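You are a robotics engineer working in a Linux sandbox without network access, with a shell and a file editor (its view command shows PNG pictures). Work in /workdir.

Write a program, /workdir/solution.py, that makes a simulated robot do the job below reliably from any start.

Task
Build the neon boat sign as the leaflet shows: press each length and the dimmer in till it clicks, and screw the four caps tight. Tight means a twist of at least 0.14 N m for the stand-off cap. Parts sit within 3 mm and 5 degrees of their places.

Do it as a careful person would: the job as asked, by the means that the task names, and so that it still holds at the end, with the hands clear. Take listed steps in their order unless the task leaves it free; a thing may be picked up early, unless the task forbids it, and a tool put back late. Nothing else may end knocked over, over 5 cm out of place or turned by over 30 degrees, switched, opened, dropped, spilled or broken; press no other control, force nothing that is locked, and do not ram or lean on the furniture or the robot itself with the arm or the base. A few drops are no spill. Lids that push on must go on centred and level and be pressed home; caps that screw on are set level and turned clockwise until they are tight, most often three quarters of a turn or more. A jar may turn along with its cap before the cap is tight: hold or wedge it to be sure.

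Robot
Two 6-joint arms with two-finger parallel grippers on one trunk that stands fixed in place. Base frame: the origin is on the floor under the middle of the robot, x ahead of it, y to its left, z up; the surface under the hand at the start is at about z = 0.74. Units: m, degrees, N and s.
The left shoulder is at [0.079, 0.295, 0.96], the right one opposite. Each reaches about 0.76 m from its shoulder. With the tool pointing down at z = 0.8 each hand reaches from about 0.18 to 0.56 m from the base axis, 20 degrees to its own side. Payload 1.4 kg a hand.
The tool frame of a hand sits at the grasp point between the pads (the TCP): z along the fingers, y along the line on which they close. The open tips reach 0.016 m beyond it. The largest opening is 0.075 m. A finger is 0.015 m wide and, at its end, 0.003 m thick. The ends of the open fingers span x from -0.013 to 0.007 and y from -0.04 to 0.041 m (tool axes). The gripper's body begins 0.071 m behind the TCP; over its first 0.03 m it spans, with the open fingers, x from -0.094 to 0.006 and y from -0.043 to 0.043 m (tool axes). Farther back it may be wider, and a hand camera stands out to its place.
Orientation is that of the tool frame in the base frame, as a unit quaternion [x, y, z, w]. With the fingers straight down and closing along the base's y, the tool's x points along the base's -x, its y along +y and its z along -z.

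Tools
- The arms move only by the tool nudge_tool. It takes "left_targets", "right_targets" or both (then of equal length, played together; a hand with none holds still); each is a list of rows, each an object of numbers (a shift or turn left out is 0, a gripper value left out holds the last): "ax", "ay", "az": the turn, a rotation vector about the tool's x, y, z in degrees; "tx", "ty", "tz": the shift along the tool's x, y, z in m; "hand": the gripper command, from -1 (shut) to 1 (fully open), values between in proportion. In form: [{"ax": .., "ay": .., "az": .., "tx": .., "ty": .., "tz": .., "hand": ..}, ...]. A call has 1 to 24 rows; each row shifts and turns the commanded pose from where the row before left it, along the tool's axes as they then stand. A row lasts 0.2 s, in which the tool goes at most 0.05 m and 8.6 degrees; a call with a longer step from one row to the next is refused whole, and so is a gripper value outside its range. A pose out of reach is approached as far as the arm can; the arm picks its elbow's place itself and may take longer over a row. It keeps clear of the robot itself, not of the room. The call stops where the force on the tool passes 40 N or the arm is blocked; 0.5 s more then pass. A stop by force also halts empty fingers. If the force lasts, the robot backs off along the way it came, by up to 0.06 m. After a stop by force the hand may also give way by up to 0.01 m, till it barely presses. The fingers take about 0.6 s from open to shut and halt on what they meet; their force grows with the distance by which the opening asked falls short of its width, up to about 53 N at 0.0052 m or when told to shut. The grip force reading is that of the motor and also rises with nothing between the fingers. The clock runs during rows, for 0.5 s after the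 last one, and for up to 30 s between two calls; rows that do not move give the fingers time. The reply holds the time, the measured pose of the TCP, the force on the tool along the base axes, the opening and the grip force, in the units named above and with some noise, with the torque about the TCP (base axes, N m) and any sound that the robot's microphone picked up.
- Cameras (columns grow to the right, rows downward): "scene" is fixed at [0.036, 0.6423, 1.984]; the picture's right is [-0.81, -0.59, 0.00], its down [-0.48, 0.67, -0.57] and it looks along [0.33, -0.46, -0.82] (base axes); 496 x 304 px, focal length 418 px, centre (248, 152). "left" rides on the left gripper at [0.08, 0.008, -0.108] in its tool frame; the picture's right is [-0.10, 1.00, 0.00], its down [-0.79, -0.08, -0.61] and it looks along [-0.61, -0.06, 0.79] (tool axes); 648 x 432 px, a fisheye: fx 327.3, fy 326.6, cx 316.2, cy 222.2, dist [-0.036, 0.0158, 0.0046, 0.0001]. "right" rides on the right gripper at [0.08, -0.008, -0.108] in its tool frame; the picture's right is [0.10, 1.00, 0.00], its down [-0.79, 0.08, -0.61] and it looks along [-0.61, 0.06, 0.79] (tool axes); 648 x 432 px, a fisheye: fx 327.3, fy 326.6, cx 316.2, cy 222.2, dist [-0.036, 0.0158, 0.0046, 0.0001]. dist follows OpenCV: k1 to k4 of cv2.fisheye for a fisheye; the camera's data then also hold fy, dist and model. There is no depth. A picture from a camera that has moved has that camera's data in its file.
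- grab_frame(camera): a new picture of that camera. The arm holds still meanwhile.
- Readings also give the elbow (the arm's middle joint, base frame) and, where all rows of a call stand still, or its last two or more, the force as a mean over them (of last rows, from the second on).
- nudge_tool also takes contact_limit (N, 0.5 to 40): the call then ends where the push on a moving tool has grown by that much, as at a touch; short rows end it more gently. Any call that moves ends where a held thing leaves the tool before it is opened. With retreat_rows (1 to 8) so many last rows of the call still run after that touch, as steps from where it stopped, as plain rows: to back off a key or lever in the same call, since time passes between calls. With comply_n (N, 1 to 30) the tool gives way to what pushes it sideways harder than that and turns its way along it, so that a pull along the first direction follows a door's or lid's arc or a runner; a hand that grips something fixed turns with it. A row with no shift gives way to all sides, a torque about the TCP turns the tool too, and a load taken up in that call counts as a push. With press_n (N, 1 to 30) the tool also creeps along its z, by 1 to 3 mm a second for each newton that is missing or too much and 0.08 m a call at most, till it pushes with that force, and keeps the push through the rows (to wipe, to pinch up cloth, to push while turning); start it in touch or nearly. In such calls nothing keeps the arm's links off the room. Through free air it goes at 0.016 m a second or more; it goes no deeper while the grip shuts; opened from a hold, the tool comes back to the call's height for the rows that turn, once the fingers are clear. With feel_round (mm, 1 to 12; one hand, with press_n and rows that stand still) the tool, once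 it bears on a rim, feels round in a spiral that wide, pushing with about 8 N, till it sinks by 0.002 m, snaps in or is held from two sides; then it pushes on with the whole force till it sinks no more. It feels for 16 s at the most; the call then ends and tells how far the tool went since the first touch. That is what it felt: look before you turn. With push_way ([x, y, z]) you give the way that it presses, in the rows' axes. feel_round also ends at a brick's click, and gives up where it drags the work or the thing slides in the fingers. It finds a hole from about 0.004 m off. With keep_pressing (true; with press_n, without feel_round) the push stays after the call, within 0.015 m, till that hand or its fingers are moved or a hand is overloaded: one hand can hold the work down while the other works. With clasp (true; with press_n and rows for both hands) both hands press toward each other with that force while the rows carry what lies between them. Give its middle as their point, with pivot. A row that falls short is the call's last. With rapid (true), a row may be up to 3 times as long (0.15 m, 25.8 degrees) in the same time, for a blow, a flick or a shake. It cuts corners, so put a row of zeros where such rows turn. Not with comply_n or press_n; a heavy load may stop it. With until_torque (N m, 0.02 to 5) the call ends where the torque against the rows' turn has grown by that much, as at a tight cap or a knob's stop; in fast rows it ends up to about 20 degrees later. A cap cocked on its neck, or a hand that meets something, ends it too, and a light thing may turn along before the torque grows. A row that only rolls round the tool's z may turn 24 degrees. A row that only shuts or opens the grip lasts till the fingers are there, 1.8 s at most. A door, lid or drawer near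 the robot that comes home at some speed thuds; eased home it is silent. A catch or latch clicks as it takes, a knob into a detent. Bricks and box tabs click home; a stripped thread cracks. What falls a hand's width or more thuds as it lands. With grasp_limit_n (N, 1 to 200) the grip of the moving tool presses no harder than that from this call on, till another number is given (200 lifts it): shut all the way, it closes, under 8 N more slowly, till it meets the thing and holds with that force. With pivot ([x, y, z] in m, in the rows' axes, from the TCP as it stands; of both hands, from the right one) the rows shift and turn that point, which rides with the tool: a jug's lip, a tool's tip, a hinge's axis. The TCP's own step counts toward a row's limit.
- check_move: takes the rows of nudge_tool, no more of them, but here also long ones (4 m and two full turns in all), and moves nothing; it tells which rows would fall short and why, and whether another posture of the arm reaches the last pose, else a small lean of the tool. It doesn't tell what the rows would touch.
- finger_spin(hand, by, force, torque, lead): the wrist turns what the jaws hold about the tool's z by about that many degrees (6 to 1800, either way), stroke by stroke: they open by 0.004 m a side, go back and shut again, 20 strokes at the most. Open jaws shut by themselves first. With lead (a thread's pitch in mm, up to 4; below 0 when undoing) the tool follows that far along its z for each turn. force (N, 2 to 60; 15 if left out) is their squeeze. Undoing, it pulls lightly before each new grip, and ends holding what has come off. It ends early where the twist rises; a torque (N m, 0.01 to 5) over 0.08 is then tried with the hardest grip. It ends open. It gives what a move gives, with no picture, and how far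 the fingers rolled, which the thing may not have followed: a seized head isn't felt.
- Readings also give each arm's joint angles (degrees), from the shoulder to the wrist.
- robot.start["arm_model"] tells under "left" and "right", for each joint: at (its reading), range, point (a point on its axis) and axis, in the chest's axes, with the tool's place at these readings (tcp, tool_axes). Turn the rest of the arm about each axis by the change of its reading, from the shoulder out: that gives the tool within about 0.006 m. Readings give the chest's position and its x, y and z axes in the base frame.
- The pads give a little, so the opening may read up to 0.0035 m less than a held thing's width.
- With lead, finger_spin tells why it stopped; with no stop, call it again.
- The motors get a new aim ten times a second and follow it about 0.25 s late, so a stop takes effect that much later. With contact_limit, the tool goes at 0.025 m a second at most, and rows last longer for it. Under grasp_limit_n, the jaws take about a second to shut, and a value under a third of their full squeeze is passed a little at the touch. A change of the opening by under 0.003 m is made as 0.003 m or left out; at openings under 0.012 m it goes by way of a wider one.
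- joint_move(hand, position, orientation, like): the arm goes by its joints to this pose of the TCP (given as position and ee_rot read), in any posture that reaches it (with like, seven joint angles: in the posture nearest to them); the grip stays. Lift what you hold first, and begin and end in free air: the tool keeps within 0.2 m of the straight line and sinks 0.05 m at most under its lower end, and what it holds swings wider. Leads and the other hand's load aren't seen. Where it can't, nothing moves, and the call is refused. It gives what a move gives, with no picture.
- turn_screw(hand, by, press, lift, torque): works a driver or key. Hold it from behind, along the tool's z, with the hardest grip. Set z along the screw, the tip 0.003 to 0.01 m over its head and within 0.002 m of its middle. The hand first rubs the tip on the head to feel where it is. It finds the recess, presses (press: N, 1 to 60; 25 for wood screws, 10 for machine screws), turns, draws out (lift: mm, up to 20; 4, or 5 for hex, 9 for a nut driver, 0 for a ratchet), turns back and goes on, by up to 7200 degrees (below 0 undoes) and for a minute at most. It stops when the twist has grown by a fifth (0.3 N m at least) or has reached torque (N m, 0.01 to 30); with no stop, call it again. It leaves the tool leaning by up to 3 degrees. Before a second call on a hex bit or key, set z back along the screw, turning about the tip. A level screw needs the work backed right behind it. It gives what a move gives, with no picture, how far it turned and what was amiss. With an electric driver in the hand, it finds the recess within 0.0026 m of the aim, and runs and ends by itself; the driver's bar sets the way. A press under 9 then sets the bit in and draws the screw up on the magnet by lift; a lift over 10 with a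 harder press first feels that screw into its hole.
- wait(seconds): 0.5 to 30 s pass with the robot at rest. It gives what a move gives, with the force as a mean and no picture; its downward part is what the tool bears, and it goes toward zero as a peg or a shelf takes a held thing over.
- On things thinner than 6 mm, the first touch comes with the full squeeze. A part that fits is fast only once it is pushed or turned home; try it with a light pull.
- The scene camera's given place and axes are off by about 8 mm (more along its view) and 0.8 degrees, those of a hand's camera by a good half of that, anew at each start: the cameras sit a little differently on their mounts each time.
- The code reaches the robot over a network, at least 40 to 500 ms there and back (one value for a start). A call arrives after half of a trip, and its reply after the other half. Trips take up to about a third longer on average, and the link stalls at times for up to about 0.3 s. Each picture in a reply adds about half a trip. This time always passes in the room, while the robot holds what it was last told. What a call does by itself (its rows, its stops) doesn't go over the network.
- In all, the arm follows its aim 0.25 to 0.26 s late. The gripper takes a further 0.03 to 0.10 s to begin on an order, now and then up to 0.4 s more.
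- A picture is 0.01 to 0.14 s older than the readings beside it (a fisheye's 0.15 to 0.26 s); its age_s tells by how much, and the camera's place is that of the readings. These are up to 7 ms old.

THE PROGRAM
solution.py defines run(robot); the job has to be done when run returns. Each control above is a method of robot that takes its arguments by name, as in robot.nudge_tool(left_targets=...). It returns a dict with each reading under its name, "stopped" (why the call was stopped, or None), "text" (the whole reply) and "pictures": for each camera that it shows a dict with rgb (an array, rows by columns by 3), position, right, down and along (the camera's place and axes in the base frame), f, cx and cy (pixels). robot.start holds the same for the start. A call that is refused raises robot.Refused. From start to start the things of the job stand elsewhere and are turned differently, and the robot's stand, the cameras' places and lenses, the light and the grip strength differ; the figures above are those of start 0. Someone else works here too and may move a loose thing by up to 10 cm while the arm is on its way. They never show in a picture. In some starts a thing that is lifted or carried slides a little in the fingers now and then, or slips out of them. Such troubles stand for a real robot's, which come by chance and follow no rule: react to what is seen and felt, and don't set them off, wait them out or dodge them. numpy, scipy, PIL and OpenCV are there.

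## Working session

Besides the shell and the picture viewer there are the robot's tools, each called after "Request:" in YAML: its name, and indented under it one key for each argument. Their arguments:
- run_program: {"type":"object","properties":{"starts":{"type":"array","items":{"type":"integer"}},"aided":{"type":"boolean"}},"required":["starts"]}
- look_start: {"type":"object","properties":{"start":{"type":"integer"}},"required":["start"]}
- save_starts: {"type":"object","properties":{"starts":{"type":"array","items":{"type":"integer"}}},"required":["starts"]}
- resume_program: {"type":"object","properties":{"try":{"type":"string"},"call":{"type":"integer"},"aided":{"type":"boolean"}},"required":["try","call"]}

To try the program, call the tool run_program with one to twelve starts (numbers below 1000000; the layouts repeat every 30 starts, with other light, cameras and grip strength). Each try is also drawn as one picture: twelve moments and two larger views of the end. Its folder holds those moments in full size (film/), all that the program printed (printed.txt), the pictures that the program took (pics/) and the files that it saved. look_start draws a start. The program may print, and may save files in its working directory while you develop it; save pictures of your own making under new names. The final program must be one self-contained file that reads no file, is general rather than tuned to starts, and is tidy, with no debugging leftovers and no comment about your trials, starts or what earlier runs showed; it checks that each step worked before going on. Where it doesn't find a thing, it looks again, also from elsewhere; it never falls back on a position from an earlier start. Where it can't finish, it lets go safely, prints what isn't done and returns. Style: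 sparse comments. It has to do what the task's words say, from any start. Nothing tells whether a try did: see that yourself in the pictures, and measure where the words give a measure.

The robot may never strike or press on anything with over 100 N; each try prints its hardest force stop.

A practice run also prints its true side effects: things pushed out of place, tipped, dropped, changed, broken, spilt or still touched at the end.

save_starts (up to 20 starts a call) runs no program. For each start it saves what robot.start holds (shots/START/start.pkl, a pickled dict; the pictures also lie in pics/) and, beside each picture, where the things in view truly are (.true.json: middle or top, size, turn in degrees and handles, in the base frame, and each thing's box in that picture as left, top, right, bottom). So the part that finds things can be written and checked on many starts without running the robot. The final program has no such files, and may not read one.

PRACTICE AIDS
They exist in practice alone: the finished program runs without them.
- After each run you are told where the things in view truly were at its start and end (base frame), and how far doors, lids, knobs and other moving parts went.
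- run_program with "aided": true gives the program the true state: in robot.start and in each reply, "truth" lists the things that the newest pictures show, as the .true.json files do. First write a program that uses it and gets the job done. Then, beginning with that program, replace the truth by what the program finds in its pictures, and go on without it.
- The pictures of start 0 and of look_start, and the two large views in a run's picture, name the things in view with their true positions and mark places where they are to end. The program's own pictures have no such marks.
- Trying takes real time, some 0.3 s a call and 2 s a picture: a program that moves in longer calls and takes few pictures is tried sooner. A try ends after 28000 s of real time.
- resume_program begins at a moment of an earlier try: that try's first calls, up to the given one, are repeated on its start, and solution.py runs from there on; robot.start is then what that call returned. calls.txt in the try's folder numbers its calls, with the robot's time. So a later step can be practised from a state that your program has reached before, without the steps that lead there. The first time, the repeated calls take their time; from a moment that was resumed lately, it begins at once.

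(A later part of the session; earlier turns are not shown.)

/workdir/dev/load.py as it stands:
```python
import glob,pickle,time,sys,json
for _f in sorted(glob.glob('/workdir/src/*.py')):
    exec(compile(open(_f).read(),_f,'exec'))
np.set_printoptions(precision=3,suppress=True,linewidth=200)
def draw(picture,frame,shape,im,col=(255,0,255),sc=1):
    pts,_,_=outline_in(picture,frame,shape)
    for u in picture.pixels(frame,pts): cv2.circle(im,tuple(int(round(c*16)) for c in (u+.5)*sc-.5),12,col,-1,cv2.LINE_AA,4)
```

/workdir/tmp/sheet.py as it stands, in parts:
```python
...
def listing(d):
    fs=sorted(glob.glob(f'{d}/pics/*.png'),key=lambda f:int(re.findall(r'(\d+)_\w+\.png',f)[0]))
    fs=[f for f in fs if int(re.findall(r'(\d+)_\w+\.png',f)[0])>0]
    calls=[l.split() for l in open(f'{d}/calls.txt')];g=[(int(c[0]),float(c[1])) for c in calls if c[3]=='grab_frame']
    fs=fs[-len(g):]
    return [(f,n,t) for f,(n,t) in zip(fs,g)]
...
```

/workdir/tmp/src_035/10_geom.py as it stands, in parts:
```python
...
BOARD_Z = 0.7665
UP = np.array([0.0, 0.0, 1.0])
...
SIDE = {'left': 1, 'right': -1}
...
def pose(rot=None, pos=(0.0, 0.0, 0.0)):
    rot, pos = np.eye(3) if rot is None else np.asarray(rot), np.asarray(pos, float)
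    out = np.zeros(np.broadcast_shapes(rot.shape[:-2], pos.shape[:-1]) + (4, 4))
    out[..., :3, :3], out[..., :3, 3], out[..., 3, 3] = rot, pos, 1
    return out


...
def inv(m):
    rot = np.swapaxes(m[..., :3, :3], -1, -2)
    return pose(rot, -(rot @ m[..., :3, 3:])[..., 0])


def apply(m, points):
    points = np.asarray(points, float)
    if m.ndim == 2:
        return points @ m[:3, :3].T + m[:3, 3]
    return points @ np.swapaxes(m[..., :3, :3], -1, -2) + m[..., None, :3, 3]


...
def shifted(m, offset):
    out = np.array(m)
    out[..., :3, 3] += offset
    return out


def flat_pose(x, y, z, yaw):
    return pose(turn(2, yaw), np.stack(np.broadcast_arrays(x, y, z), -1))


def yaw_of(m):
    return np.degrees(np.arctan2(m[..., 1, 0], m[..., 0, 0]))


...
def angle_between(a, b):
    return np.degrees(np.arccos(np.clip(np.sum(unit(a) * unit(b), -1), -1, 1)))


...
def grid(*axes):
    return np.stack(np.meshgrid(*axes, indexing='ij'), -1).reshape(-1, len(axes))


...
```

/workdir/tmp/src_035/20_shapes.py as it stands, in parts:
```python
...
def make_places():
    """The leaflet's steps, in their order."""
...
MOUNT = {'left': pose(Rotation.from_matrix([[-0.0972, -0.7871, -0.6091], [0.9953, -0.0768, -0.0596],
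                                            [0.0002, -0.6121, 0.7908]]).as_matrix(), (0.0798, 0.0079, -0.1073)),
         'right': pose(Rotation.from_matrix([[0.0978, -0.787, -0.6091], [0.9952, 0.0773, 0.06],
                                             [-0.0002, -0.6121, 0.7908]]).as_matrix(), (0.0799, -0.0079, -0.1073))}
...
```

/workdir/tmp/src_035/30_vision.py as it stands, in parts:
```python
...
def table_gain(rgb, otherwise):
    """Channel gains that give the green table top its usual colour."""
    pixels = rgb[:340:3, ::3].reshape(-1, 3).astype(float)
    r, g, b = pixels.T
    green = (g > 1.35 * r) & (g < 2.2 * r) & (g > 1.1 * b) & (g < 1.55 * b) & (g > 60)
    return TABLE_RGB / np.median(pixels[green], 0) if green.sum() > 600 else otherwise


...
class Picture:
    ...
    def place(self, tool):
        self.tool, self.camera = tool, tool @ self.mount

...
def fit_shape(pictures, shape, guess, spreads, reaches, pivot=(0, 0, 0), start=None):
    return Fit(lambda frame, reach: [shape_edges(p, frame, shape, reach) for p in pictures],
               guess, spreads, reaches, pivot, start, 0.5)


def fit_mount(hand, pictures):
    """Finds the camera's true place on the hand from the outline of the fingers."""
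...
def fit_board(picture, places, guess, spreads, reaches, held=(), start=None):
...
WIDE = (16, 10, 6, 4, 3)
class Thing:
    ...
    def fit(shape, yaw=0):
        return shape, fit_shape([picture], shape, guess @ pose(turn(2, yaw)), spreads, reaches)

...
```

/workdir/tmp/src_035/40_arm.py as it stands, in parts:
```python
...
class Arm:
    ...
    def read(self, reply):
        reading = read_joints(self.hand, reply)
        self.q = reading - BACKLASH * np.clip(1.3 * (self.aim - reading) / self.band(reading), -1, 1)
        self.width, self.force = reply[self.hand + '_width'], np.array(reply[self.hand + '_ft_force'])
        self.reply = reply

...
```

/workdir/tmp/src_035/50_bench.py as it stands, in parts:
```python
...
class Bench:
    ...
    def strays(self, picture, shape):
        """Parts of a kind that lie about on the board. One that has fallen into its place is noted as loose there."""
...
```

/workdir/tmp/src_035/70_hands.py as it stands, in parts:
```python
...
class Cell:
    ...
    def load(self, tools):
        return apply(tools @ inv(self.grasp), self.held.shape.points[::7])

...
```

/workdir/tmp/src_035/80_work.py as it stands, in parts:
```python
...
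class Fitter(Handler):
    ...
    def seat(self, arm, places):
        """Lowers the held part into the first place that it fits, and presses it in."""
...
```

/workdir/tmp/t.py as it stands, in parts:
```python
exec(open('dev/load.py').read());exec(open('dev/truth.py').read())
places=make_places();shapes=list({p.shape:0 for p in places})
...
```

View /workdir/tmp/s1.png

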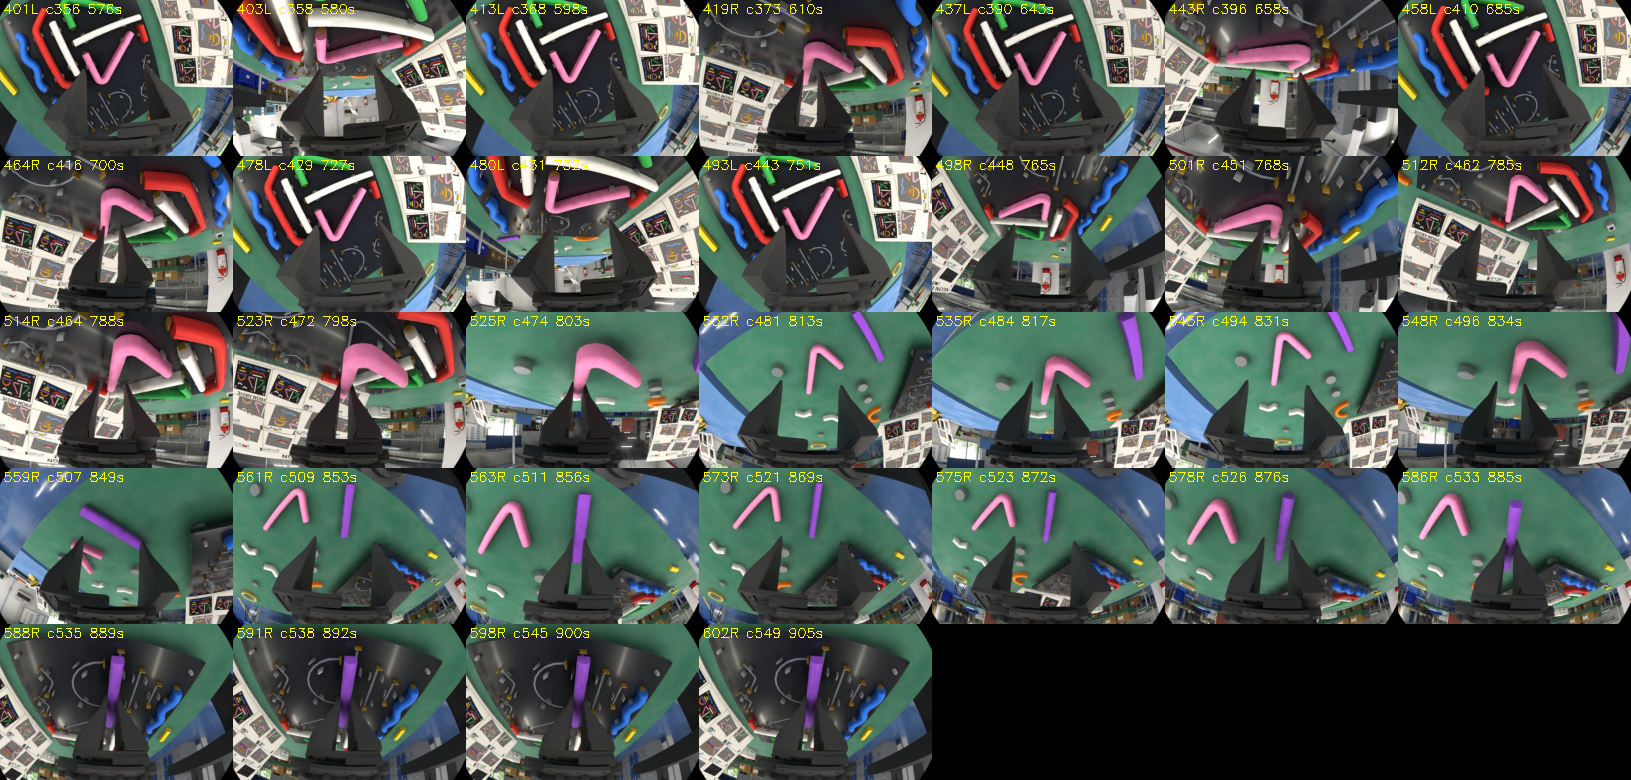

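```bash
cd /workdir; sed -n '/^def plan_press/,/^$/p' src/60_plan.py | grep -v '#dbg$'; sed -n '/^def plan_press/,$p' src/60_plan.py | sed -n '/^def plan_press/,/^def [a-oq-z]/p' | grep -v '#dbg$' | tail -n +12 | head -40; grep -n "def steady_force" -A 48 src/40_arm.py | grep -v '#dbg$' | cut -d- -f2-; grep -n "def repeats" -A 8 src/60_plan.py | cut -d- -f2-; grep -c "does not click" runs/03[012]_start*/printed.txt | grep -v ":0"
```

```text
def plan_press(bench, arms, place, failed):
    """Plans how to press a part that lies loose in its place; each kind of move that has failed counts against it."""
    shape, relief, moves = place.shape, Relief(bench), []
    grasps = grasps_for(shape)
    kinds = {'poke': pokes_for(shape), 'regrip': (grasps.tools, grasps.opening - 0.002, grasps.cost + lever(shape, grasps.sites) + 3)}
    for arm, (kind, (holds, openings, cost)) in itertools.product(arms, kinds.items()):
        tools = bench.board @ place.seat @ holds
        cost = cost + rate(relief, arm, shifted(tools, (kind == 'poke') * MM * UP), openings) + repeats(failed, arm, holds)
        cost += weakness(arm, tools, np.isfinite(cost)) + sum(1.5 + (move.arm is arm) for move in failed if move.kind == kind)
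        moves.append(Move(kind, cost.min(), arm, None, holds[cost.argmin()], opening=openings[cost.argmin()]))
    return cheapest(moves)



class Planner:
    """Plans the next move that brings a loose part to its place."""

    def __init__(self, bench, arms, thing, place, failed=()):
        self.bench, self.arms, self.thing, self.place, self.failed = bench, arms, thing, place, failed
        self.relief, self.emptied = Relief(bench), Relief(bench, thing)
        self.final = grasps_for(place.shape)
        self.seat_costs = {arm: self.final.cost + self.seating(arm) for arm in arms}

    def seating(self, arm):
        cost = rate_seats(self.bench, self.emptied, arm, self.place, self.final.tools)[0]
        return cost + lever(self.place.shape, self.final.sites) + repeats(self.failed, arm, self.final.tools)

    def best(self):
        if self.thing.shape is not self.place.shape and self.place.shape.name == 'cap':
            return cheapest([self.flip(), self.rake()])
        if self.thing.shape is not self.place.shape:
            roll = self.roll(self.thing.pose)
            if roll and roll.cost < EASY_ROLL + 2 * self.thing.carries:
                return roll
            return cheapest([self.carry(False) or roll, self.rake()])
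        direct = None if is_raised(self.thing.pose) else cheapest(map(self.direct, self.arms))
        least = min(cost.min() for cost in self.seat_costs.values())
        if direct and direct.cost < least + 3 + 2 * self.thing.carries:
            return direct
        return cheapest([direct, self.carry(True), self.rake(least + 2.5)]) or self.carry(False)

    def direct(self, arm):
        cost = rate(self.relief, arm, self.thing.pose @ self.final.tools, self.final.opening) + self.seat_costs[arm]
        best = cost.argmin()
        return Move('seat', cost[best], arm, self.thing, self.final.tools[best], self.final.squared[best], self.final.opening[best])

    def has_room(self, lies, way, length):
        swept = apply(lies, self.thing.shape.line)[:, None] + np.outer(np.arange(0, length, 0.004), way)
        return self.emptied.room_below(self.emptied.fine, swept.reshape(-1, 3)) > -0.002 and self.bench.is_on_table(swept)

    def rake(self, later=0):
        """For a part near the end of an arm's reach: the shut fingers reach over it and draw it in."""
225:    def steady_force(self, point):
        """The hardest push that the shoulder can keep up."""
        return STEADY_LEAD[1] * STIFFNESS[1] / abs(jacobian(self.hand, self.q, point)[2, 1])

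    def push(self, point, force):
        """Bears down on what the hand touches, briefly if it cannot keep that up, and eases off to a light push."""
        brief = force > self.steady_force(point)
        leads, cost = self.pushes(self.q, point, force, BRIEF_LEAD if brief else STEADY_LEAD)
        lead = leads[cost.argmin()]
        ramp = np.linspace(self.aim, self.q + lead, 2 if brief else int(abs(lead).sum() / 7) + 3)[1:]
        self.send([*ramp, *[ramp[-1]] * (1 if brief else 3), self.q + lead * LIGHT_PUSH / force])

    def grip(self, opening, **options):
        """Moves the fingers; before they open, it takes the strain off the joints."""
        try:
            self.send([self.q + self.lead(self.q, 0)] * 2 if opening else [self.aim], opening, -1, **options)
        except Trouble:
            self.send([self.aim], opening, **options)

    def look(self):
        reply = self.robot.grab_frame(camera=self.hand)
        self.hear(reply)
        shot = reply['pictures'][self.hand]
        self.gain = table_gain(shot['rgb'], self.gain)
        picture = Picture(shot, self.gain, self.mount, self.width)
        picture.q, picture.hand = self.q, self.hand
        picture.place(self.tool)
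        return picture


class Calibration:
    """Finds the arms' errors and the board's place from pictures of the board."""

    def __init__(self, arms):
        self.arms, self.views, self.board = arms, [], flat_pose(0.45, 0, BOARD_Z, 90)

    def add(self, picture, fit):
        if not self.views:
            self.board = flat_pose(*fit.pose[:2, 3], BOARD_Z, yaw_of(fit.pose))
        floor = np.diag(np.r_[[0.0003] * 3, np.radians([0.07] * 3)] ** 2)
        weight = np.linalg.cholesky(np.linalg.inv(np.linalg.inv(fit.information + np.eye(6) * 10) + floor)).T
        self.views.append([picture.hand, picture.q + sag(picture.hand, picture.q), inv(fit.pose) @ picture.camera, weight])
        self.solve(3 if len(self.views) < 20 else 1)

    def move_board(self, seen):
        board = flat_pose(*seen[:2, 3], BOARD_Z, yaw_of(seen))
        for view in self.views:
168:def repeats(failed, arm, holds):
    """A cost for holds like those that have failed."""
    gaps = [untwist(inv(move.hold) @ holds) / np.repeat((0.02, 0.4), 3) for move in failed if move.arm is arm]
    return sum(1.5 * np.exp(-norm(gap) ** 2) for gap in gaps)


def diverse(cost, grasps, count):
    """Indices of cheap grasps that differ from one another."""
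    chosen, cost = [], cost.copy()
```

```bash
cd /workdir; grep -c "not click" runs/0[23]*_start*/printed.txt | grep -v ":0"; grep -n "def pushes" -A 16 src/40_arm.py | cut -d- -f2- | grep -v '#dbg$'; grep -n "_LEAD" src/40_arm.py | head -3; grep -n "^def pokes_for" -A 16 src/60_plan.py | cut -d- -f2-; grep -n "^def lever" -A 4 src/60_plan.py | cut -d- -f2-;  grep -n "^def weakness" -A 9 src/60_plan.py | cut -d- -f2-; grep -h "MOVE mainsail.* seat" -A 9 runs/032_start*/printed.txt | grep -i "push\|MOVE main\|snap" | cut -c1-170 | head -40
```

```text
runs/035_start101/printed.txt:5
runs/035_start106/printed.txt:2
runs/035_start108/printed.txt:4
runs/035_start110/printed.txt:2
215:    def pushes(self, q, point, force, most, slants=PUSHES):
        """The joints' leads for pushes of various slants, and costs for slant, for a strained wrist and for force not to be had."""
        leads, q = force * slants @ jacobian(self.hand, q, point)[..., :3, :] / STIFFNESS, q[..., None, :]
        free = np.minimum(np.where(leads > 0, self.high - q, q - self.low) + 4, most)
        share = (free / abs(leads).clip(1e-9)).min(-1).clip(0, 1)
        room, left = off_body(self.hand, q), off_body(self.hand, q + leads * share[..., None])
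        share *= np.where(left < np.minimum(room, BODY_GAP), (room - BODY_GAP).clip(0) / (room - left).clip(1e-9), 1)
        leads *= share[..., None]
        return leads, ((1 - share) * force / 3) ** 2 + (norm(slants[:, :2]) / 0.15) ** 2 + (abs(leads[..., 3:]).max(-1) / 12) ** 2

    def steady_force(self, point):
        """The hardest push that the shoulder can keep up."""
        return STEADY_LEAD[1] * STIFFNESS[1] / abs(jacobian(self.hand, self.q, point)[2, 1])

    def push(self, point, force):
        """Bears down on what the hand touches, briefly if it cannot keep that up, and eases off to a light push."""
        brief = force > self.steady_force(point)
16:STEADY_LEAD, BRIEF_LEAD = np.repeat((10, 25), 3), np.repeat((19, 27), 3)  # how far a joint's aim may be ahead of it in a push, degrees
227:        return STEADY_LEAD[1] * STIFFNESS[1] / abs(jacobian(self.hand, self.q, point)[2, 1])
232:        leads, cost = self.pushes(self.q, point, force, BRIEF_LEAD if brief else STEADY_LEAD)
96:def pokes_for(shape, pitches=PITCHES):
    """Poses, openings and costs for pressing a part about its middle: with shut fingertips, or one at each end of a chord."""
    sites = []
    for a, b in itertools.combinations_with_replacement(shape.line[1:-1], 2):
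        span, off = norm(b - a), norm((a + b) / 2 - shape.centre)
        if off < 0.025 if span == 0 else off < 0.005 and shape.width + 0.008 < span < WIDE_OPEN + 0.003:
            headings = np.degrees(np.arctan2(*(b - a)[1::-1])) + np.array([90, 270]) if span else np.arange(0, 360, 20)
            sites += [(*(a + b)[:2] / 2, heading, max(round(span - 0.003, 3), 0), off) for heading in headings]
    (x, y, heading, opening, off), pitch = np.repeat(sites, len(pitches), 0).T, np.tile(pitches, len(sites))
    hands = pose(turn(1, -np.array(pitches)) @ DOWN)
    hands[:, :3, 3] = [-p[p[:, 2] < p[:, 2].min() + 0.0005].mean(0) for p in apply(hands, fingers(0))]
    tools = flat_pose(x, y, shape.height, heading) @ np.tile(hands, (len(sites), 1, 1))
    return tools, opening, (pitch / 30) ** 2 + (off / 0.006) ** 2 + (opening / 0.06) ** 2


def weakness(arm, tools, wanted):
    """A cost for poses in which the arm cannot press hard."""
162:def lever(shape, sites):
    """A cost for grips far from a part's middle, which tilt it when it is pressed."""
    off = norm(sites - shape.centre)
    return (off ** 2 - off.min() ** 2) / 0.014 ** 2

111:def weakness(arm, tools, wanted):
    """A cost for poses in which the arm cannot press hard."""
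    cost, slants = np.zeros(wanted.shape), grid(*[(-0.15, 0, 0.15)] * 2, (-1,))
    cost[wanted] = 0.2 * arm.pushes(arm.sagged_joints(tools[wanted]), tools[wanted][:, :3, 3], 30, STEADY_LEAD, slants)[1].min(-1)
    return cost


def strain(arm, tools, lift=HOVER):
    """A cost for joints near their limits and a hand near the body, at the poses or above them; infinite out of reach."""
    cost = 0
```

```bash
cd /workdir; ls runs | sed 's/_.*//' | uniq -c | tail -12 | tr '\n' ' '; ls runs/032_start51 | head; wc -l runs/032_start51/*.txt; for f in runs/03[012]_start*/log.txt; do grep -h "TROUBLE" $f | sed 's/(the readings.*//' | cut -c1-80; done 2>/dev/null | sort | uniq -c | sort -rn | head -20
```

```text
      1 024       1 025      12 026       5 027       5 028      12 029      12 030      12 031      12 032      12 033      12 034      12 035 calls.pkl
calls.txt
ck_c1004.pkl
ck_c103.pkl
ck_c183.pkl
ck_c231.pkl
ck_c252.pkl
ck_c283.pkl
ck_c307.pkl
ck_c368.pkl
  1880 runs/032_start51/calls.txt
  1635 runs/032_start51/log.txt
    16 runs/032_start51/printed.txt
  3531 total
     10 TROUBLE the cap does not go onto its stud 
      9 TROUBLE the short gleam rests on another side than expected 
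      8 TROUBLE the pennant rests on another side than expected 
      8 TROUBLE the fingers have missed the cap 
      6 TROUBLE the pennant does not click 
      5 TROUBLE the mainsail does not click 
      5 TROUBLE the horizon rests on another side than expected 
      4 TROUBLE the long gleam has moved 
      4 TROUBLE the long gleam does not lie where it was seen 
      4 TROUBLE the board is not where it was 
      3 TROUBLE the pennant has moved 
      3 TROUBLE the pennant does not lie in its place 
      3 TROUBLE the long gleam rests on another side than expected 
      3 TROUBLE the fingers do not get round the cap 
      3 TROUBLE the deck line does not lie where it was seen 
      3 TROUBLE stopped in row 5 (left hand): the held thing left the tool; the commande
      2 TROUBLE the short gleam does not lie where it was seen 
      2 TROUBLE the pennant does not lie where it was seen 
      2 TROUBLE the mast does not lie in its place 
      2 TROUBLE the deck line rests on another side than expected 
```

```bash
cd /workdir; grep -c "mainsail does not click" runs/03[012]_start*/log.txt | grep -v ":0"; for f in runs/03[12]_start*/log.txt; do echo "== $f"; awk '/MOVE mainsail.* seat/{p=1} /MOVE (horizon|sun)/{p=0} p' $f | grep -i "push\|MOVE main\|snap\|TROUBLE\|PRESS" | cut -c1-150 | head -14; done 2>/dev/null | head -70
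```

```text
runs/032_start33/log.txt:2
runs/032_start51/log.txt:2
runs/032_start53/log.txt:1
== runs/031_start0/log.txt
== runs/031_start11/log.txt
== runs/031_start13/log.txt
== runs/031_start15/log.txt
== runs/031_start16/log.txt
== runs/031_start17/log.txt
== runs/031_start19/log.txt
== runs/031_start20/log.txt
== runs/031_start22/log.txt
== runs/031_start26/log.txt
== runs/031_start4/log.txt
== runs/031_start7/log.txt
== runs/032_start32/log.txt
MOVE mainsail right cost 1.2 seat None from [0.41 0.21 0.74] to [-0.    0.04] hold [ 14.45 -16.03  19.19] tilt 33 t 542.5 call 362
    push 23 cost 1.1 slant [0.05 0.05] F [-0.5 -0.9  6.5] lead [ 0.09  6.48  4.21 11.24 -0.6  -0.69] moved [ 0.29 -0.01 -2.92] w 11.0 []
  #395 nudge_tool: heard: snap
    push 32 cost 1.9 slant [0.1  0.05] F [-1.1  0.1  7.1] lead [-0.16  8.83  5.41 13.66 -1.85 -1.11] moved [-1.    1.94 -1.29] w 11.0 ['snap']
  PRESSED mainsail True short 0.0
== runs/032_start33/log.txt
MOVE mainsail right cost 0.4 seat None from [0.42 0.05 0.74] to [-0.    0.04] hold [ 7.87 -6.82 19.4 ] tilt 12 t 485.1 call 310
    push 23 cost 0.0 slant [0. 0.] F [0.8 1.5 5.6] lead [ 0.    6.19  3.57  0.23 -0.25 -0.08] moved [ 0.6   0.15 -4.14] w 10.9 []
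    push 32 cost 0.0 slant [0. 0.] F [1.6 0.  8. ] lead [ 0.    8.61  4.91  0.16 -0.27 -0.1 ] moved [ 0.09 -0.42 -0.13] w 10.9 []
    push 37 cost 0.0 slant [0. 0.] F [0.5 1.5 9.2] lead [ 0.    9.95  5.67  0.17 -0.41 -0.13] moved [-0.06  0.14 -0.09] w 10.9 []
    push 36 cost 0.0 slant [0. 0.] F [0.  1.2 8.7] lead [ 0.    9.57  5.41 -0.68 -2.09 -0.42] moved [ 0.14 -0.2   0.1 ] w 10.9 []
  PRESSED mainsail False short 0.0
    push 23 cost 0.2 slant [0. 0.] F [-1.1 -0.3  8.9] lead [ 0.    6.1   3.43 -1.17  5.94 -0.16] moved [ 0.05 -0.9  -0.35] w 60.0 []
    push 38 cost 0.5 slant [ 0.   -0.05] F [-0.9  0.6  8. ] lead [-0.52 10.17  5.87 -0.85  7.74 -0.11] moved [-0.35  0.58 -0.02] w 60.0 []
  PRESSED mainsail False
TROUBLE the mainsail does not click 
    push 23 cost 0.0 slant [0. 0.] F [-0.2  0.9  8.4] lead [ 0.    6.19  3.53  0.44 -0.85 -0.22] moved [ 0.22 -0.06 -0.64] w 11.1 []
    push 32 cost 0.0 slant [0. 0.] F [-2.5 -0.3  8.1] lead [ 0.    8.61  4.9   0.58 -1.17 -0.3 ] moved [0.07 0.07 0.01] w 11.1 []
    push 37 cost 0.0 slant [0. 0.] F [-2.8 -0.6  7.8] lead [ 0.    9.95  5.66  0.66 -1.34 -0.35] moved [-0.06 -0.14 -0.02] w 11.1 []
    push 36 cost 0.1 slant [0. 0.] F [-1.7  0.3  9.5] lead [ 0.    9.52  5.35 -0.66 -3.   -0.71] moved [ 0.01 -0.3  -0.09] w 11.1 []
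== runs/032_start36/log.txt
MOVE mainsail left cost 1.3 seat None from [0.67 0.31 0.74] to [-0.    0.04] hold [ 14.45 -16.03  19.19] tilt 33 t 484.5 call 298
  #322 nudge_tool: heard: snap
    push 23 cost 0.6 slant [0. 0.] F [ 7.1 -7.9  7.6] lead [ 0.    7.96  4.1   0.31 -9.06 -1.3 ] moved [-0.08  1.36 -4.97] w 10.9 ['snap']
  PRESSED mainsail True short 0.0
== runs/032_start40/log.txt
MOVE mainsail right cost 0.5 seat None from [0.39 0.1  0.74] to [-0.    0.04] hold [ 12.55 -13.37  19.4 ] tilt 12 t 712.8 call 340
  #357 nudge_tool: heard: snap
    push 23 cost 0.0 slant [0. 0.] F [-0.4  0.1  6.1] lead [ 0.    7.44  4.03  1.04 -1.33 -0.39] moved [ 0.55 -0.95 -4.01] w 11.0 ['snap']
  PRESSED mainsail True short 0.0
== runs/032_start42/log.txt
MOVE mainsail left cost 1.1 seat None from [0.47 0.35 0.74] to [-0.    0.04] hold [ 13.62 -14.87  19.56] tilt 24 t 471.7 call 279
  #302 nudge_tool: heard: snap
    push 23 cost 0.2 slant [0. 0.] F [-2.7  2.3  6.5] lead [ 0.    8.03  4.27  1.71 -5.04 -0.63] moved [ 1.2   1.24 -4.43] w 10.5 ['snap']
  PRESSED mainsail True short 0.0
== runs/032_start48/log.txt
MOVE mainsail left cost 0.9 seat None from [0.48 0.2  0.74] to [-0.    0.04] hold [ 6.9  -5.46 18.5 ] tilt 0 t 435.7 call 296
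    push 23 cost 0.1 slant [0. 0.] F [ 1.8 -1.1  8.8] lead [ 0.    7.55  3.78 -2.1   4.27  0.12] moved [ 2.37  0.08 -1.26] w 11.0 []
    push 30 cost 0.3 slant [0. 0.] F [-5.1  4.   6.8] lead [ 0.    9.93  4.95 -2.86  6.17  0.25] moved [-1.69 -1.38 -0.21] w 11.0 []
    push 29 cost 0.2 slant [0. 0.] F [0.4 1.  8.6] lead [ 0.    9.42  4.6  -4.29  5.73  0.19] moved [0.87 0.33 0.27] w 11.0 []
  PRESSED mainsail False short 0.0
    push 23 cost 0.1 slant [0. 0.] F [ 1.7 -2.4  9.2] lead [ 0.    7.65  4.22  1.86 -3.22 -0.81] moved [ 0.99  0.39 -0.72] w 65.0 []
  #333 nudge_tool: heard: snap | stopped in row 5 (left hand): the arm was blocked (hand on something outside); the commanded pose is now the measured
  PRESSED mainsail True
== runs/032_start51/log.txt
MOVE mainsail left cost 0.6 seat None from [0.46 0.34 0.74] to [-0.    0.04] hold [ 7.87 -6.82 19.4 ] tilt 12 t 504.3 call 307
    push 23 cost 0.1 slant [0. 0.] F [-2.9  1.1  7.9] lead [ 0.    6.49  3.36 -3.    2.32 -0.5 ] moved [ 0.97  1.15 -1.39] w 11.1 []
    push 32 cost 0.1 slant [0. 0.] F [-0.9  0.   9.3] lead [ 0.    9.03  4.67 -4.21  3.36 -0.72] moved [-0.06 -0.57 -0.08] w 11.1 []
    push 35 cost 0.1 slant [0. 0.] F [-1.8  0.8  8.9] lead [ 0.    9.94  5.14 -4.62  3.56 -0.8 ] moved [ 0.16  0.08 -0.08] w 11.1 []
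    push 34 cost 0.2 slant [-0.05  0.  ] F [ 0.5 -0.3  8.9] lead [-0.24  9.64  5.17 -4.    2.41 -0.82] moved [-0.03  0.2  -0.01] w 11.1 []
  PRESSED mainsail False short 0.0
    push 23 cost 0.3 slant [0. 0.] F [-1.7 -0.6  8.5] lead [ 0.    6.48  3.14 -6.01 -2.2   0.29] moved [-0.17 -0.65 -0.26] w 66.3 []
    push 38 cost 0.5 slant [-0.05  0.05] F [-2.5  0.3  8.1] lead [ 0.21 11.02  5.82 -6.12 -3.54  0.21] moved [-0.55 -0.19 -0.36] w 66.2 []
  PRESSED mainsail False
TROUBLE the mainsail does not click 
    push 23 cost 0.1 slant [0. 0.] F [-3.   1.1  8.2] lead [ 0.    6.49  3.35 -3.03  1.94 -0.55] moved [ 0.2  -0.01 -0.4 ] w 11.1 []
    push 32 cost 0.1 slant [0. 0.] F [-1.8  0.7  9.1] lead [ 0.    9.03  4.66 -4.22  2.63 -0.78] moved [0.37 0.62 0.01] w 11.1 []
```

```bash
cd /workdir; python3 - <<'EOF'
import glob,re,collections
res=collections.defaultdict(list)
for f in sorted(glob.glob('runs/0[23]*_start*/log.txt')):
    if int(f[5:8])<29: continue
    cur=[];seq=collections.defaultdict(list)
    for l in open(f):
        m=re.match(r'\s+push (\d+).* w ([\d.]+) \[(.*)\]',l)
        if m: cur.append((int(m[1]),float(m[2]),'snap' in m[3]))
        m=re.match(r'\s+PRESSED (.*?) (True|False)',l)
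        if m:
            w=cur[0][1] if cur else -1
            seq[m[1]].append(('G' if 'short ' in l.replace('short gleam','') else 'r' if 5<w<28 else 'P%d:'%w)+'/'.join(str(c[0]) for c in cur)+('!' if m[2]=='True' else ''));cur=[]
    for k,v in seq.items(): res[k].append((f[5:-8].replace('_start','.'),v))
for k,v in res.items():
    first=[x[1][0] for x in v];print(k,len(v),'first ok',sum(x.endswith('!') for x in first),'at 23:',sum(x in('G23!','G!') for x in first),'|',[(a,' '.join(b)) for a,b in v if not b[0].endswith('!')] if k in('mainsail','jib','sun','hull','dimmer') else '')
exec(open('dev/load.py').read())
for p in make_places():
    if p.shape.name in('mainsail','jib','sun','hull'):
        L=p.shape.line;print(p.shape.name,'centre',p.shape.centre[:2]*1000,'box mid',((L.max(0)+L.min(0))/2)[:2]*1000,'clips',(p.clips*1000).round().tolist(),'clip mean',p.clips.mean(0)*1000,'seat',p.seat[:2,3]*1000,'ends',(L[[0,-1],:2]*1000).round().tolist())
EOF
```

```text
pennant 38 first ok 13 at 23: 11 | 
deck line 19 first ok 19 at 23: 16 | 
hull 13 first ok 13 at 23: 9 | []
long gleam 16 first ok 14 at 23: 12 | 
mainsail 13 first ok 9 at 23: 8 | [('032.33', 'G23/32/37/36 P60:23/38 r23/32/37/36 P65:23/42!'), ('032.48', 'G23/30/29 P65:23!'), ('032.51', 'G23/32/35/34 P66:23/38 r23/32/35/34 P60:23!'), ('032.53', 'G23/31/30 P65:23 P65:23!')]
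wave 14 first ok 14 at 23: 10 | 
short gleam 23 first ok 22 at 23: 17 | 
horizon 16 first ok 16 at 23: 11 | 
sun 15 first ok 15 at 23: 8 | []
mast 23 first ok 15 at 23: 12 | 
dimmer 16 first ok 11 at 23: 9 | [('031.13', 'G23/28/27 P33:23!'), ('031.22', 'G23/23 P35:23!'), ('032.40', 'G23/26/25 G23!'), ('032.55', 'G23/32/31 P38:23/38!'), ('032.59', 'G23/29/28 P33:23!')]
gull 16 first ok 14 at 23: 10 | 
jib 12 first ok 9 at 23: 3 | [('032.42', 'G23/31/30 P56:23!'), ('032.53', 'G23/32/37/36 P57:23!'), ('032.55', 'G23/32/32 P58:23/38!')]
hull centre [ 0.    -8.131] box mid [0. 0.] clips [[-42.0, -15.0], [42.0, -15.0]] clip mean [  0. -15.] seat [-60. -59.] ends [[-82.0, 15.0], [82.0, 15.0]]
jib centre [  0.584 -13.095] box mid [1.195 0.   ] clips [[18.0, 28.0], [6.0, -44.0]] clip mean [11.75 -7.75] seat [-114.   32.] ends [[28.0, 44.0], [28.0, -44.0]]
mainsail centre [ -0.636 -15.032] box mid [-1.28  0.  ] clips [[-20.0, 32.0], [-8.0, -49.0]] clip mean [-13.5   -8.75] seat [-2. 37.] ends [[-32.0, 49.0], [-32.0, -49.0]]
sun centre [0.    4.645] box mid [ 0.    -0.026] clips [[-30.0, 7.0], [30.0, 7.0]] clip mean [0.  6.7] seat [108.  16.] ends [[40.0, -20.0], [-40.0, -20.0]]
```

```bash
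cd /workdir; grep -h -B4 "^TROUBLE.*passed its limit" runs/0[23]*_start*/log.txt | cut -c1-190 | tail -24; python3 - <<'EOF'
import sys;sys.path.insert(0,'/workdir/tmp')
from sheet import *
# pictures around presses that follow a stop: calls are listed with their times only, so show the rhythm of each run
for s in (104,111,106):
    calls=[l.split() for l in open(f'runs/035_start{s}/calls.txt')]
    print(s,[ (c[0],c[1],' '.join(c[4:])) for c in calls if len(c)>4][:5])
EOF
grep -n "def sink_to" -A 12 src/40_arm.py | cut -d- -f2- | grep -v '#dbg$'; grep -n "def send" -A 30 src/40_arm.py | cut -d- -f2- | grep -v '#dbg$'; cat dev/x12.py | head -30
```

```text
--
  ways [43.1, 14.2, 22.1]
  spot 52 horizon 70 0.97 sd 0.9 [-1.69  0.37 -1.7  -0.04 -0.    0.51]
  UNSETTLED [-0.51  0.2   1.22 -2.22 -0.02  0.2 ]
  #137 nudge_tool: stopped in row 4 (right hand): the force on the tool passed its limit at 40 N (the readings are from after the stop); the commanded pose is now the measured one
TROUBLE stopped in row 4 (right hand): the force on the tool passed its limit at 40 N (the readings are from after the stop); the commanded pose is now the measured one 
--
  close 47 1.00 [-0.83  0.55  0.09  0.01  0.    0.16] open 0.013 z -1.0
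  touch miss [ 0.2  -0.33 -0.57] F [-0.8  2.5  5.9]
  drag miss [  0.7  -17.73   4.5 ] tip z 10.5 F [-2.8  1.2 12.8]
  #118 nudge_tool: stopped in row 2 (left hand): the force on the tool passed its limit at 40 N (the readings are from after the stop); the commanded pose is now the measured one
TROUBLE stopped in row 2 (left hand): the force on the tool passed its limit at 40 N (the readings are from after the stop); the commanded pose is now the measured one 
--
  spot 21 mast 85 1.00 sd 0.4 [ 2.01  2.74 -1.87  0.    0.04  0.01]
  close 64 1.00 [ 0.32  0.65  0.85  0.04  0.06 -0.1 ] open 0.013 z -1.0
  touch miss [ 0.19 -0.04 -0.04] F [2.  0.7 5.3]
  #55 nudge_tool: stopped in row 5 (left hand): the force on the tool passed its limit at 40 N (the readings are from after the stop); the commanded pose is now the measured one
TROUBLE stopped in row 5 (left hand): the force on the tool passed its limit at 40 N (the readings are from after the stop); the commanded pose is now the measured one 
--
  end 1329.6
CAP left [-0.16  0.12] stroke 142.5 tilt 0 open 0.042 t 1329.6 call 820
  board 215 94 0.90 [-1.08  2.02 -1.96 -0.06  0.09  0.48] sd [0.28 0.29 0.42]
  #828 nudge_tool: stopped in row 4 (left hand): the force on the tool passed its limit at 40 N (the readings are from after the stop); the commanded pose is now the measured one
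TROUBLE stopped in row 4 (left hand): the force on the tool passed its limit at 40 N (the readings are from after the stop); the commanded pose is now the measured one 
104 []
111 []
106 []
204:    def sink_to(self, tool, beyond):
        self.creep(self.nod(self.q, beyond - self.miss(tool)[2]))

    def aiming_weights(self, points):
        """Weighs a miss by what it does to these points, and hardly at all along the way that the shoulder lowers them."""
        levers = np.asarray(points) - self.tool[:3, 3]
        shifts = [np.c_[np.eye(3), np.cross(np.eye(3), lever).T] / TOLERANCE[:, None] for lever in levers]
        weights = np.concatenate(shifts + [np.eye(6)[3:] / np.radians(2)])
        way = unit(weights @ jacobian(self.hand, self.q)[:, 1])
        return weights - 0.7 * np.outer(way, way @ weights)

    def pushes(self, q, point, force, most, slants=PUSHES):
        """The joints' leads for pushes of various slants, and costs for slant, for a strained wrist and for force not to be had."""
86:    def send(self, aims, opening=None, opening_row=0, **options):
        """Plays joint aims as rows. A call that is cut short raises Trouble."""
        if self.adrift:
            self.jump(self.aim)
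        rows, last = [], self.aim
        for aim in aims:
            for count in range(int((abs(aim - last)[1:3] / UNHURRIED).max()) + 1, 200):
                poses = forward(self.hand, np.linspace(last, aim, count + 1))
                steps = untwist(inv(poses[:-1]) @ poses[1:])
                if norm(steps[:, :3]).max() < 0.048 and norm(steps[:, 3:]).max() < np.radians(8.4):
                    break
            rows += [dict(zip(('tx', 'ty', 'tz', 'ax', 'ay', 'az'), map(float, (*s[:3], *np.degrees(s[3:]))))) for s in steps]
            last = aim
        for row, width in zip(rows[opening_row:], () if opening is None else np.atleast_1d(opening)):
            row['hand'] = float(np.clip(2 * width / WIDE_OPEN - 1, -1, 1))
        self.aim = last
        for first in range(0, len(rows), 24):
            try:
                reply = self.robot.nudge_tool(**{self.hand + '_targets': rows[first:first + 24]}, **options)
            except self.robot.Refused as refusal:
                reply = dict(self.reply, stopped=str(refusal), text='')
            self.hear(reply)
            if reply['stopped'] or 'out of reach' in reply['text']:
                self.aim, self.adrift = read_joints(self.hand, reply), True
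                self.read(reply)
                raise Trouble(reply['stopped'] or 'a pose is out of reach')
        self.read(reply)

    def jump(self, q):
        """Moves by an absolute command, which also makes the aim known again."""
        tool, side = forward(self.hand, q), SIDE[self.hand]
_adv=Job.advance
class Enough(Exception): pass
def advance(job,places):
    if job.robot.time>2850 or open('log.txt').read().count('TROUBLE')>30: raise Enough
    if places[0].shape is not getattr(job,'ck_shape',None) or len(places)!=job.ck_n: checkpoint(job,'c%d'%job.robot.count)
    job.ck_shape,job.ck_n=places[0].shape,len(places)
    _adv(job,places)
Job.advance=advance
_survey=Job.survey
def survey(job):
    _survey(job);log('THINGS',[(t.shape.name,t.pose[:2,3].round(3).tolist()) for t in job.bench.things],'board',job.bench.board[:2,3],'%.0f'%yaw_of(job.bench.board))
Job.survey=survey
_run=run
@guarded
def run(robot):
    log('key',round(robot.start['left_position'][0],4));spy=Spy(robot);_run(spy);log('END',spy.time,spy.count)
```

```bash
cd /workdir; cat > tmp/off.py <<'EOF'
import sys;sys.path.insert(0,'/workdir/tmp')
exec(open('/workdir/dev/load.py').read())
from sheet import listing
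class Run:
    def __init__(s,d):
        s.L={int(f.split('/')[-1].split('_')[0]):(f,n,t) for f,n,t in listing(d)};s.mount=dict(MOUNT);s.gain=np.ones(3)
        for h in SIDE:
            ps=[s.pic(k) for k in s.L if h in s.L[k][0].split('/')[-1]][:6] if 0 else [s.pic(k) for k in [k for k in s.L if h in s.L[k][0].split('/')[-1]][:6]]
            m=fit_mount(h,ps);s.mount[h]=m if m is not None else MOUNT[h]
    def pic(s,k,w=.075):
        f=s.L[k][0];h='left' if 'left' in f else 'right';j=json.load(open(f[:-3]+'json'));j['rgb']=cv2.imread(f)[...,::-1].copy()
        s.gain=table_gain(j['rgb'],s.gain);p=Picture(j,s.gain,s.mount[h],w);p.hand=h
        cam=pose(np.array([j['right'],j['down'],j['along']]).T,j['position']);u,_,v=np.linalg.svd(cam[:3,:3]);cam[:3,:3]=u@v
        p.place(cam@inv(MOUNT[h]));return p
def full_places(empty=()):
    P=make_places()
    for i,p in enumerate(P): p.state='empty' if i in empty else 'seated'
    return P
def board_in(p,P,x,y,yaw):
    fits=[]
    for dx,dy,dz in grid((-.02,0,.02),(-.02,0,.02),(-.015,.015)):
        fits.append(fit_board(p,P,flat_pose(x+dx,y+dy,BOARD_Z+dz,yaw),(.03,)*3+(5,)*3,(24,16,10,6,4,3,3)))
        if fits[-1].share>.8: break
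    return max(fits,key=lambda f:f.count)
EOF
cat > tmp/t1.py <<'EOF'
exec(open('/workdir/tmp/off.py').read())
R=Run('runs/035_start101');P=full_places();cap=[p for p in P if p.shape.name=='cap'];place=[p for p in cap if p.seat[0,3]<0 and p.seat[1,3]>0][0];ims=[]
for k in (1551,1566,1582,1601,1607,1623,1651,1658,1664):
    p=R.pic(k);b=board_in(p,P,.532,.013,-93);seat=b.pose@place.seat
    fits=[fit_shape([p],place.shape,shifted(seat,.003*UP),(.005,.005,.003,8,8,6),r) for r in (WIDE[2:],WIDE)];fit=min(fits,key=lambda f:f.misfit)
    print(k,'board',b.count,'%.2f'%b.share,'sd',np.sqrt(np.diag(b.covariance))[:3]*1000,'cap %.2f'%fit.share,(inv(seat)@fit.pose)[:3,3]*1000,'tilt %.0f'%angle_between(fit.pose[:3,2],seat[:3,2]),'slant %.0f'%angle_between(p.camera[:3,3]-seat[:3,3],UP))
for k in (1741,1743,1755,1765,1776,1789,1791,1795):
    p=R.pic(k);b=board_in(p,P,.45,.07,-66)
    class C: board=b.pose
    T=pose(None,(0,0,0));fix=flat_pose(*b.pose[:2,3],BOARD_Z,yaw_of(b.pose));p.place(fix@inv(b.pose)@p.tool)
    out=[]
    for d in (0,.004,.008,.015):
        q=copy.copy(p);C.board=shifted(fix,(d,d/2,0));B=Bench(C);B.places=P;shape=place.shape
        out.append([(t.shape.name,(apply(inv(fix),t.pose[:3,3])*1000).round().tolist()) for t in B.strays(q,shape)])
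    print(k,'board',b.count,'%.2f'%b.share,out)
EOF
time OMP_NUM_THREADS=1 python3 tmp/t1.py
```

```text
Traceback (most recent call last):
  File "/workdir/tmp/t1.py", line 2, in <module>
    R=Run('runs/035_start101');P=full_places();cap=[p for p in P if p.shape.name=='cap'];place=[p for p in cap if p.seat[0,3]<0 and p.seat[1,3]>0][0];ims=[]
  File "<string>", line 9, in __init__
  File "/workdir/src/30_vision.py", line 220, in fit_mount
    log('mount',hand,fit.count,fit.share,np.sqrt(np.diag(fit.covariance))*S6,untwist(fit.pose@MOUNT[hand])*S6) #dbg
    ^^^
NameError: name 'log' is not defined

real	0m0.858s
user	0m0.657s
sys	0m0.155s
```

```bash
cd /workdir; sed -i 's|^from sheet import listing|from sheet import listing\nlog=lambda *a:None;S6=np.r_[1000,1000,1000,57.3,57.3,57.3]|' tmp/off.py; time OMP_NUM_THREADS=1 python3 tmp/t1.py 2>&1 | tail -20
```

```text
1551 board 74 0.96 sd [1.861 1.359 1.552] cap 1.00 [ 0.095 -0.517  3.953] tilt 2 slant 17
1566 board 78 0.94 sd [1.706 1.296 1.479] cap 0.94 [ 0.059 -0.553  3.623] tilt 2 slant 17
1582 board 63 0.95 sd [1.773 1.597 1.723] cap 0.94 [ 0.125 -0.481  3.582] tilt 2 slant 18
1601 board 72 0.91 sd [1.714 1.333 1.479] cap 0.98 [ 0.035 -0.502  3.243] tilt 1 slant 18
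1607 board 74 0.95 sd [1.781 1.415 1.606] cap 0.94 [ 0.086 -0.642  3.543] tilt 2 slant 17
1623 board 64 0.91 sd [1.855 1.496 1.66 ] cap 0.94 [-0.029 -0.884  3.478] tilt 1 slant 18
1651 board 64 0.91 sd [1.861 1.53  1.699] cap 0.92 [ 0.104 -0.828  3.394] tilt 1 slant 17
1658 board 90 0.95 sd [1.555 1.213 1.397] cap 0.94 [0.239 3.408 1.732] tilt 20 slant 17
1664 board 88 0.96 sd [1.622 1.201 1.393] cap 0.94 [0.114 3.624 1.495] tilt 20 slant 18
1741 board 687 0.88 [[], [], [], []]
1743 board 907 0.95 [[], [], [], [('standing cap', [151.0, -115.0, 5.0]), ('cap', [-158.0, -115.0, 5.0])]]
1755 board 875 0.91 [[], [], [], [('cap', [-157.0, -116.0, 5.0])]]
1765 board 828 0.91 [[], [], [], []]
1776 board 886 0.91 [[], [], [], [('cap', [-156.0, -116.0, 5.0])]]
1789 board 850 0.91 [[], [], [], []]
1791 board 684 0.88 [[], [], [], []]
1795 board 873 0.91 [[], [], [], [('cap', [-157.0, -116.0, 4.0])]]
real	0m6.647s
user	0m6.420s
sys	0m0.315s
```

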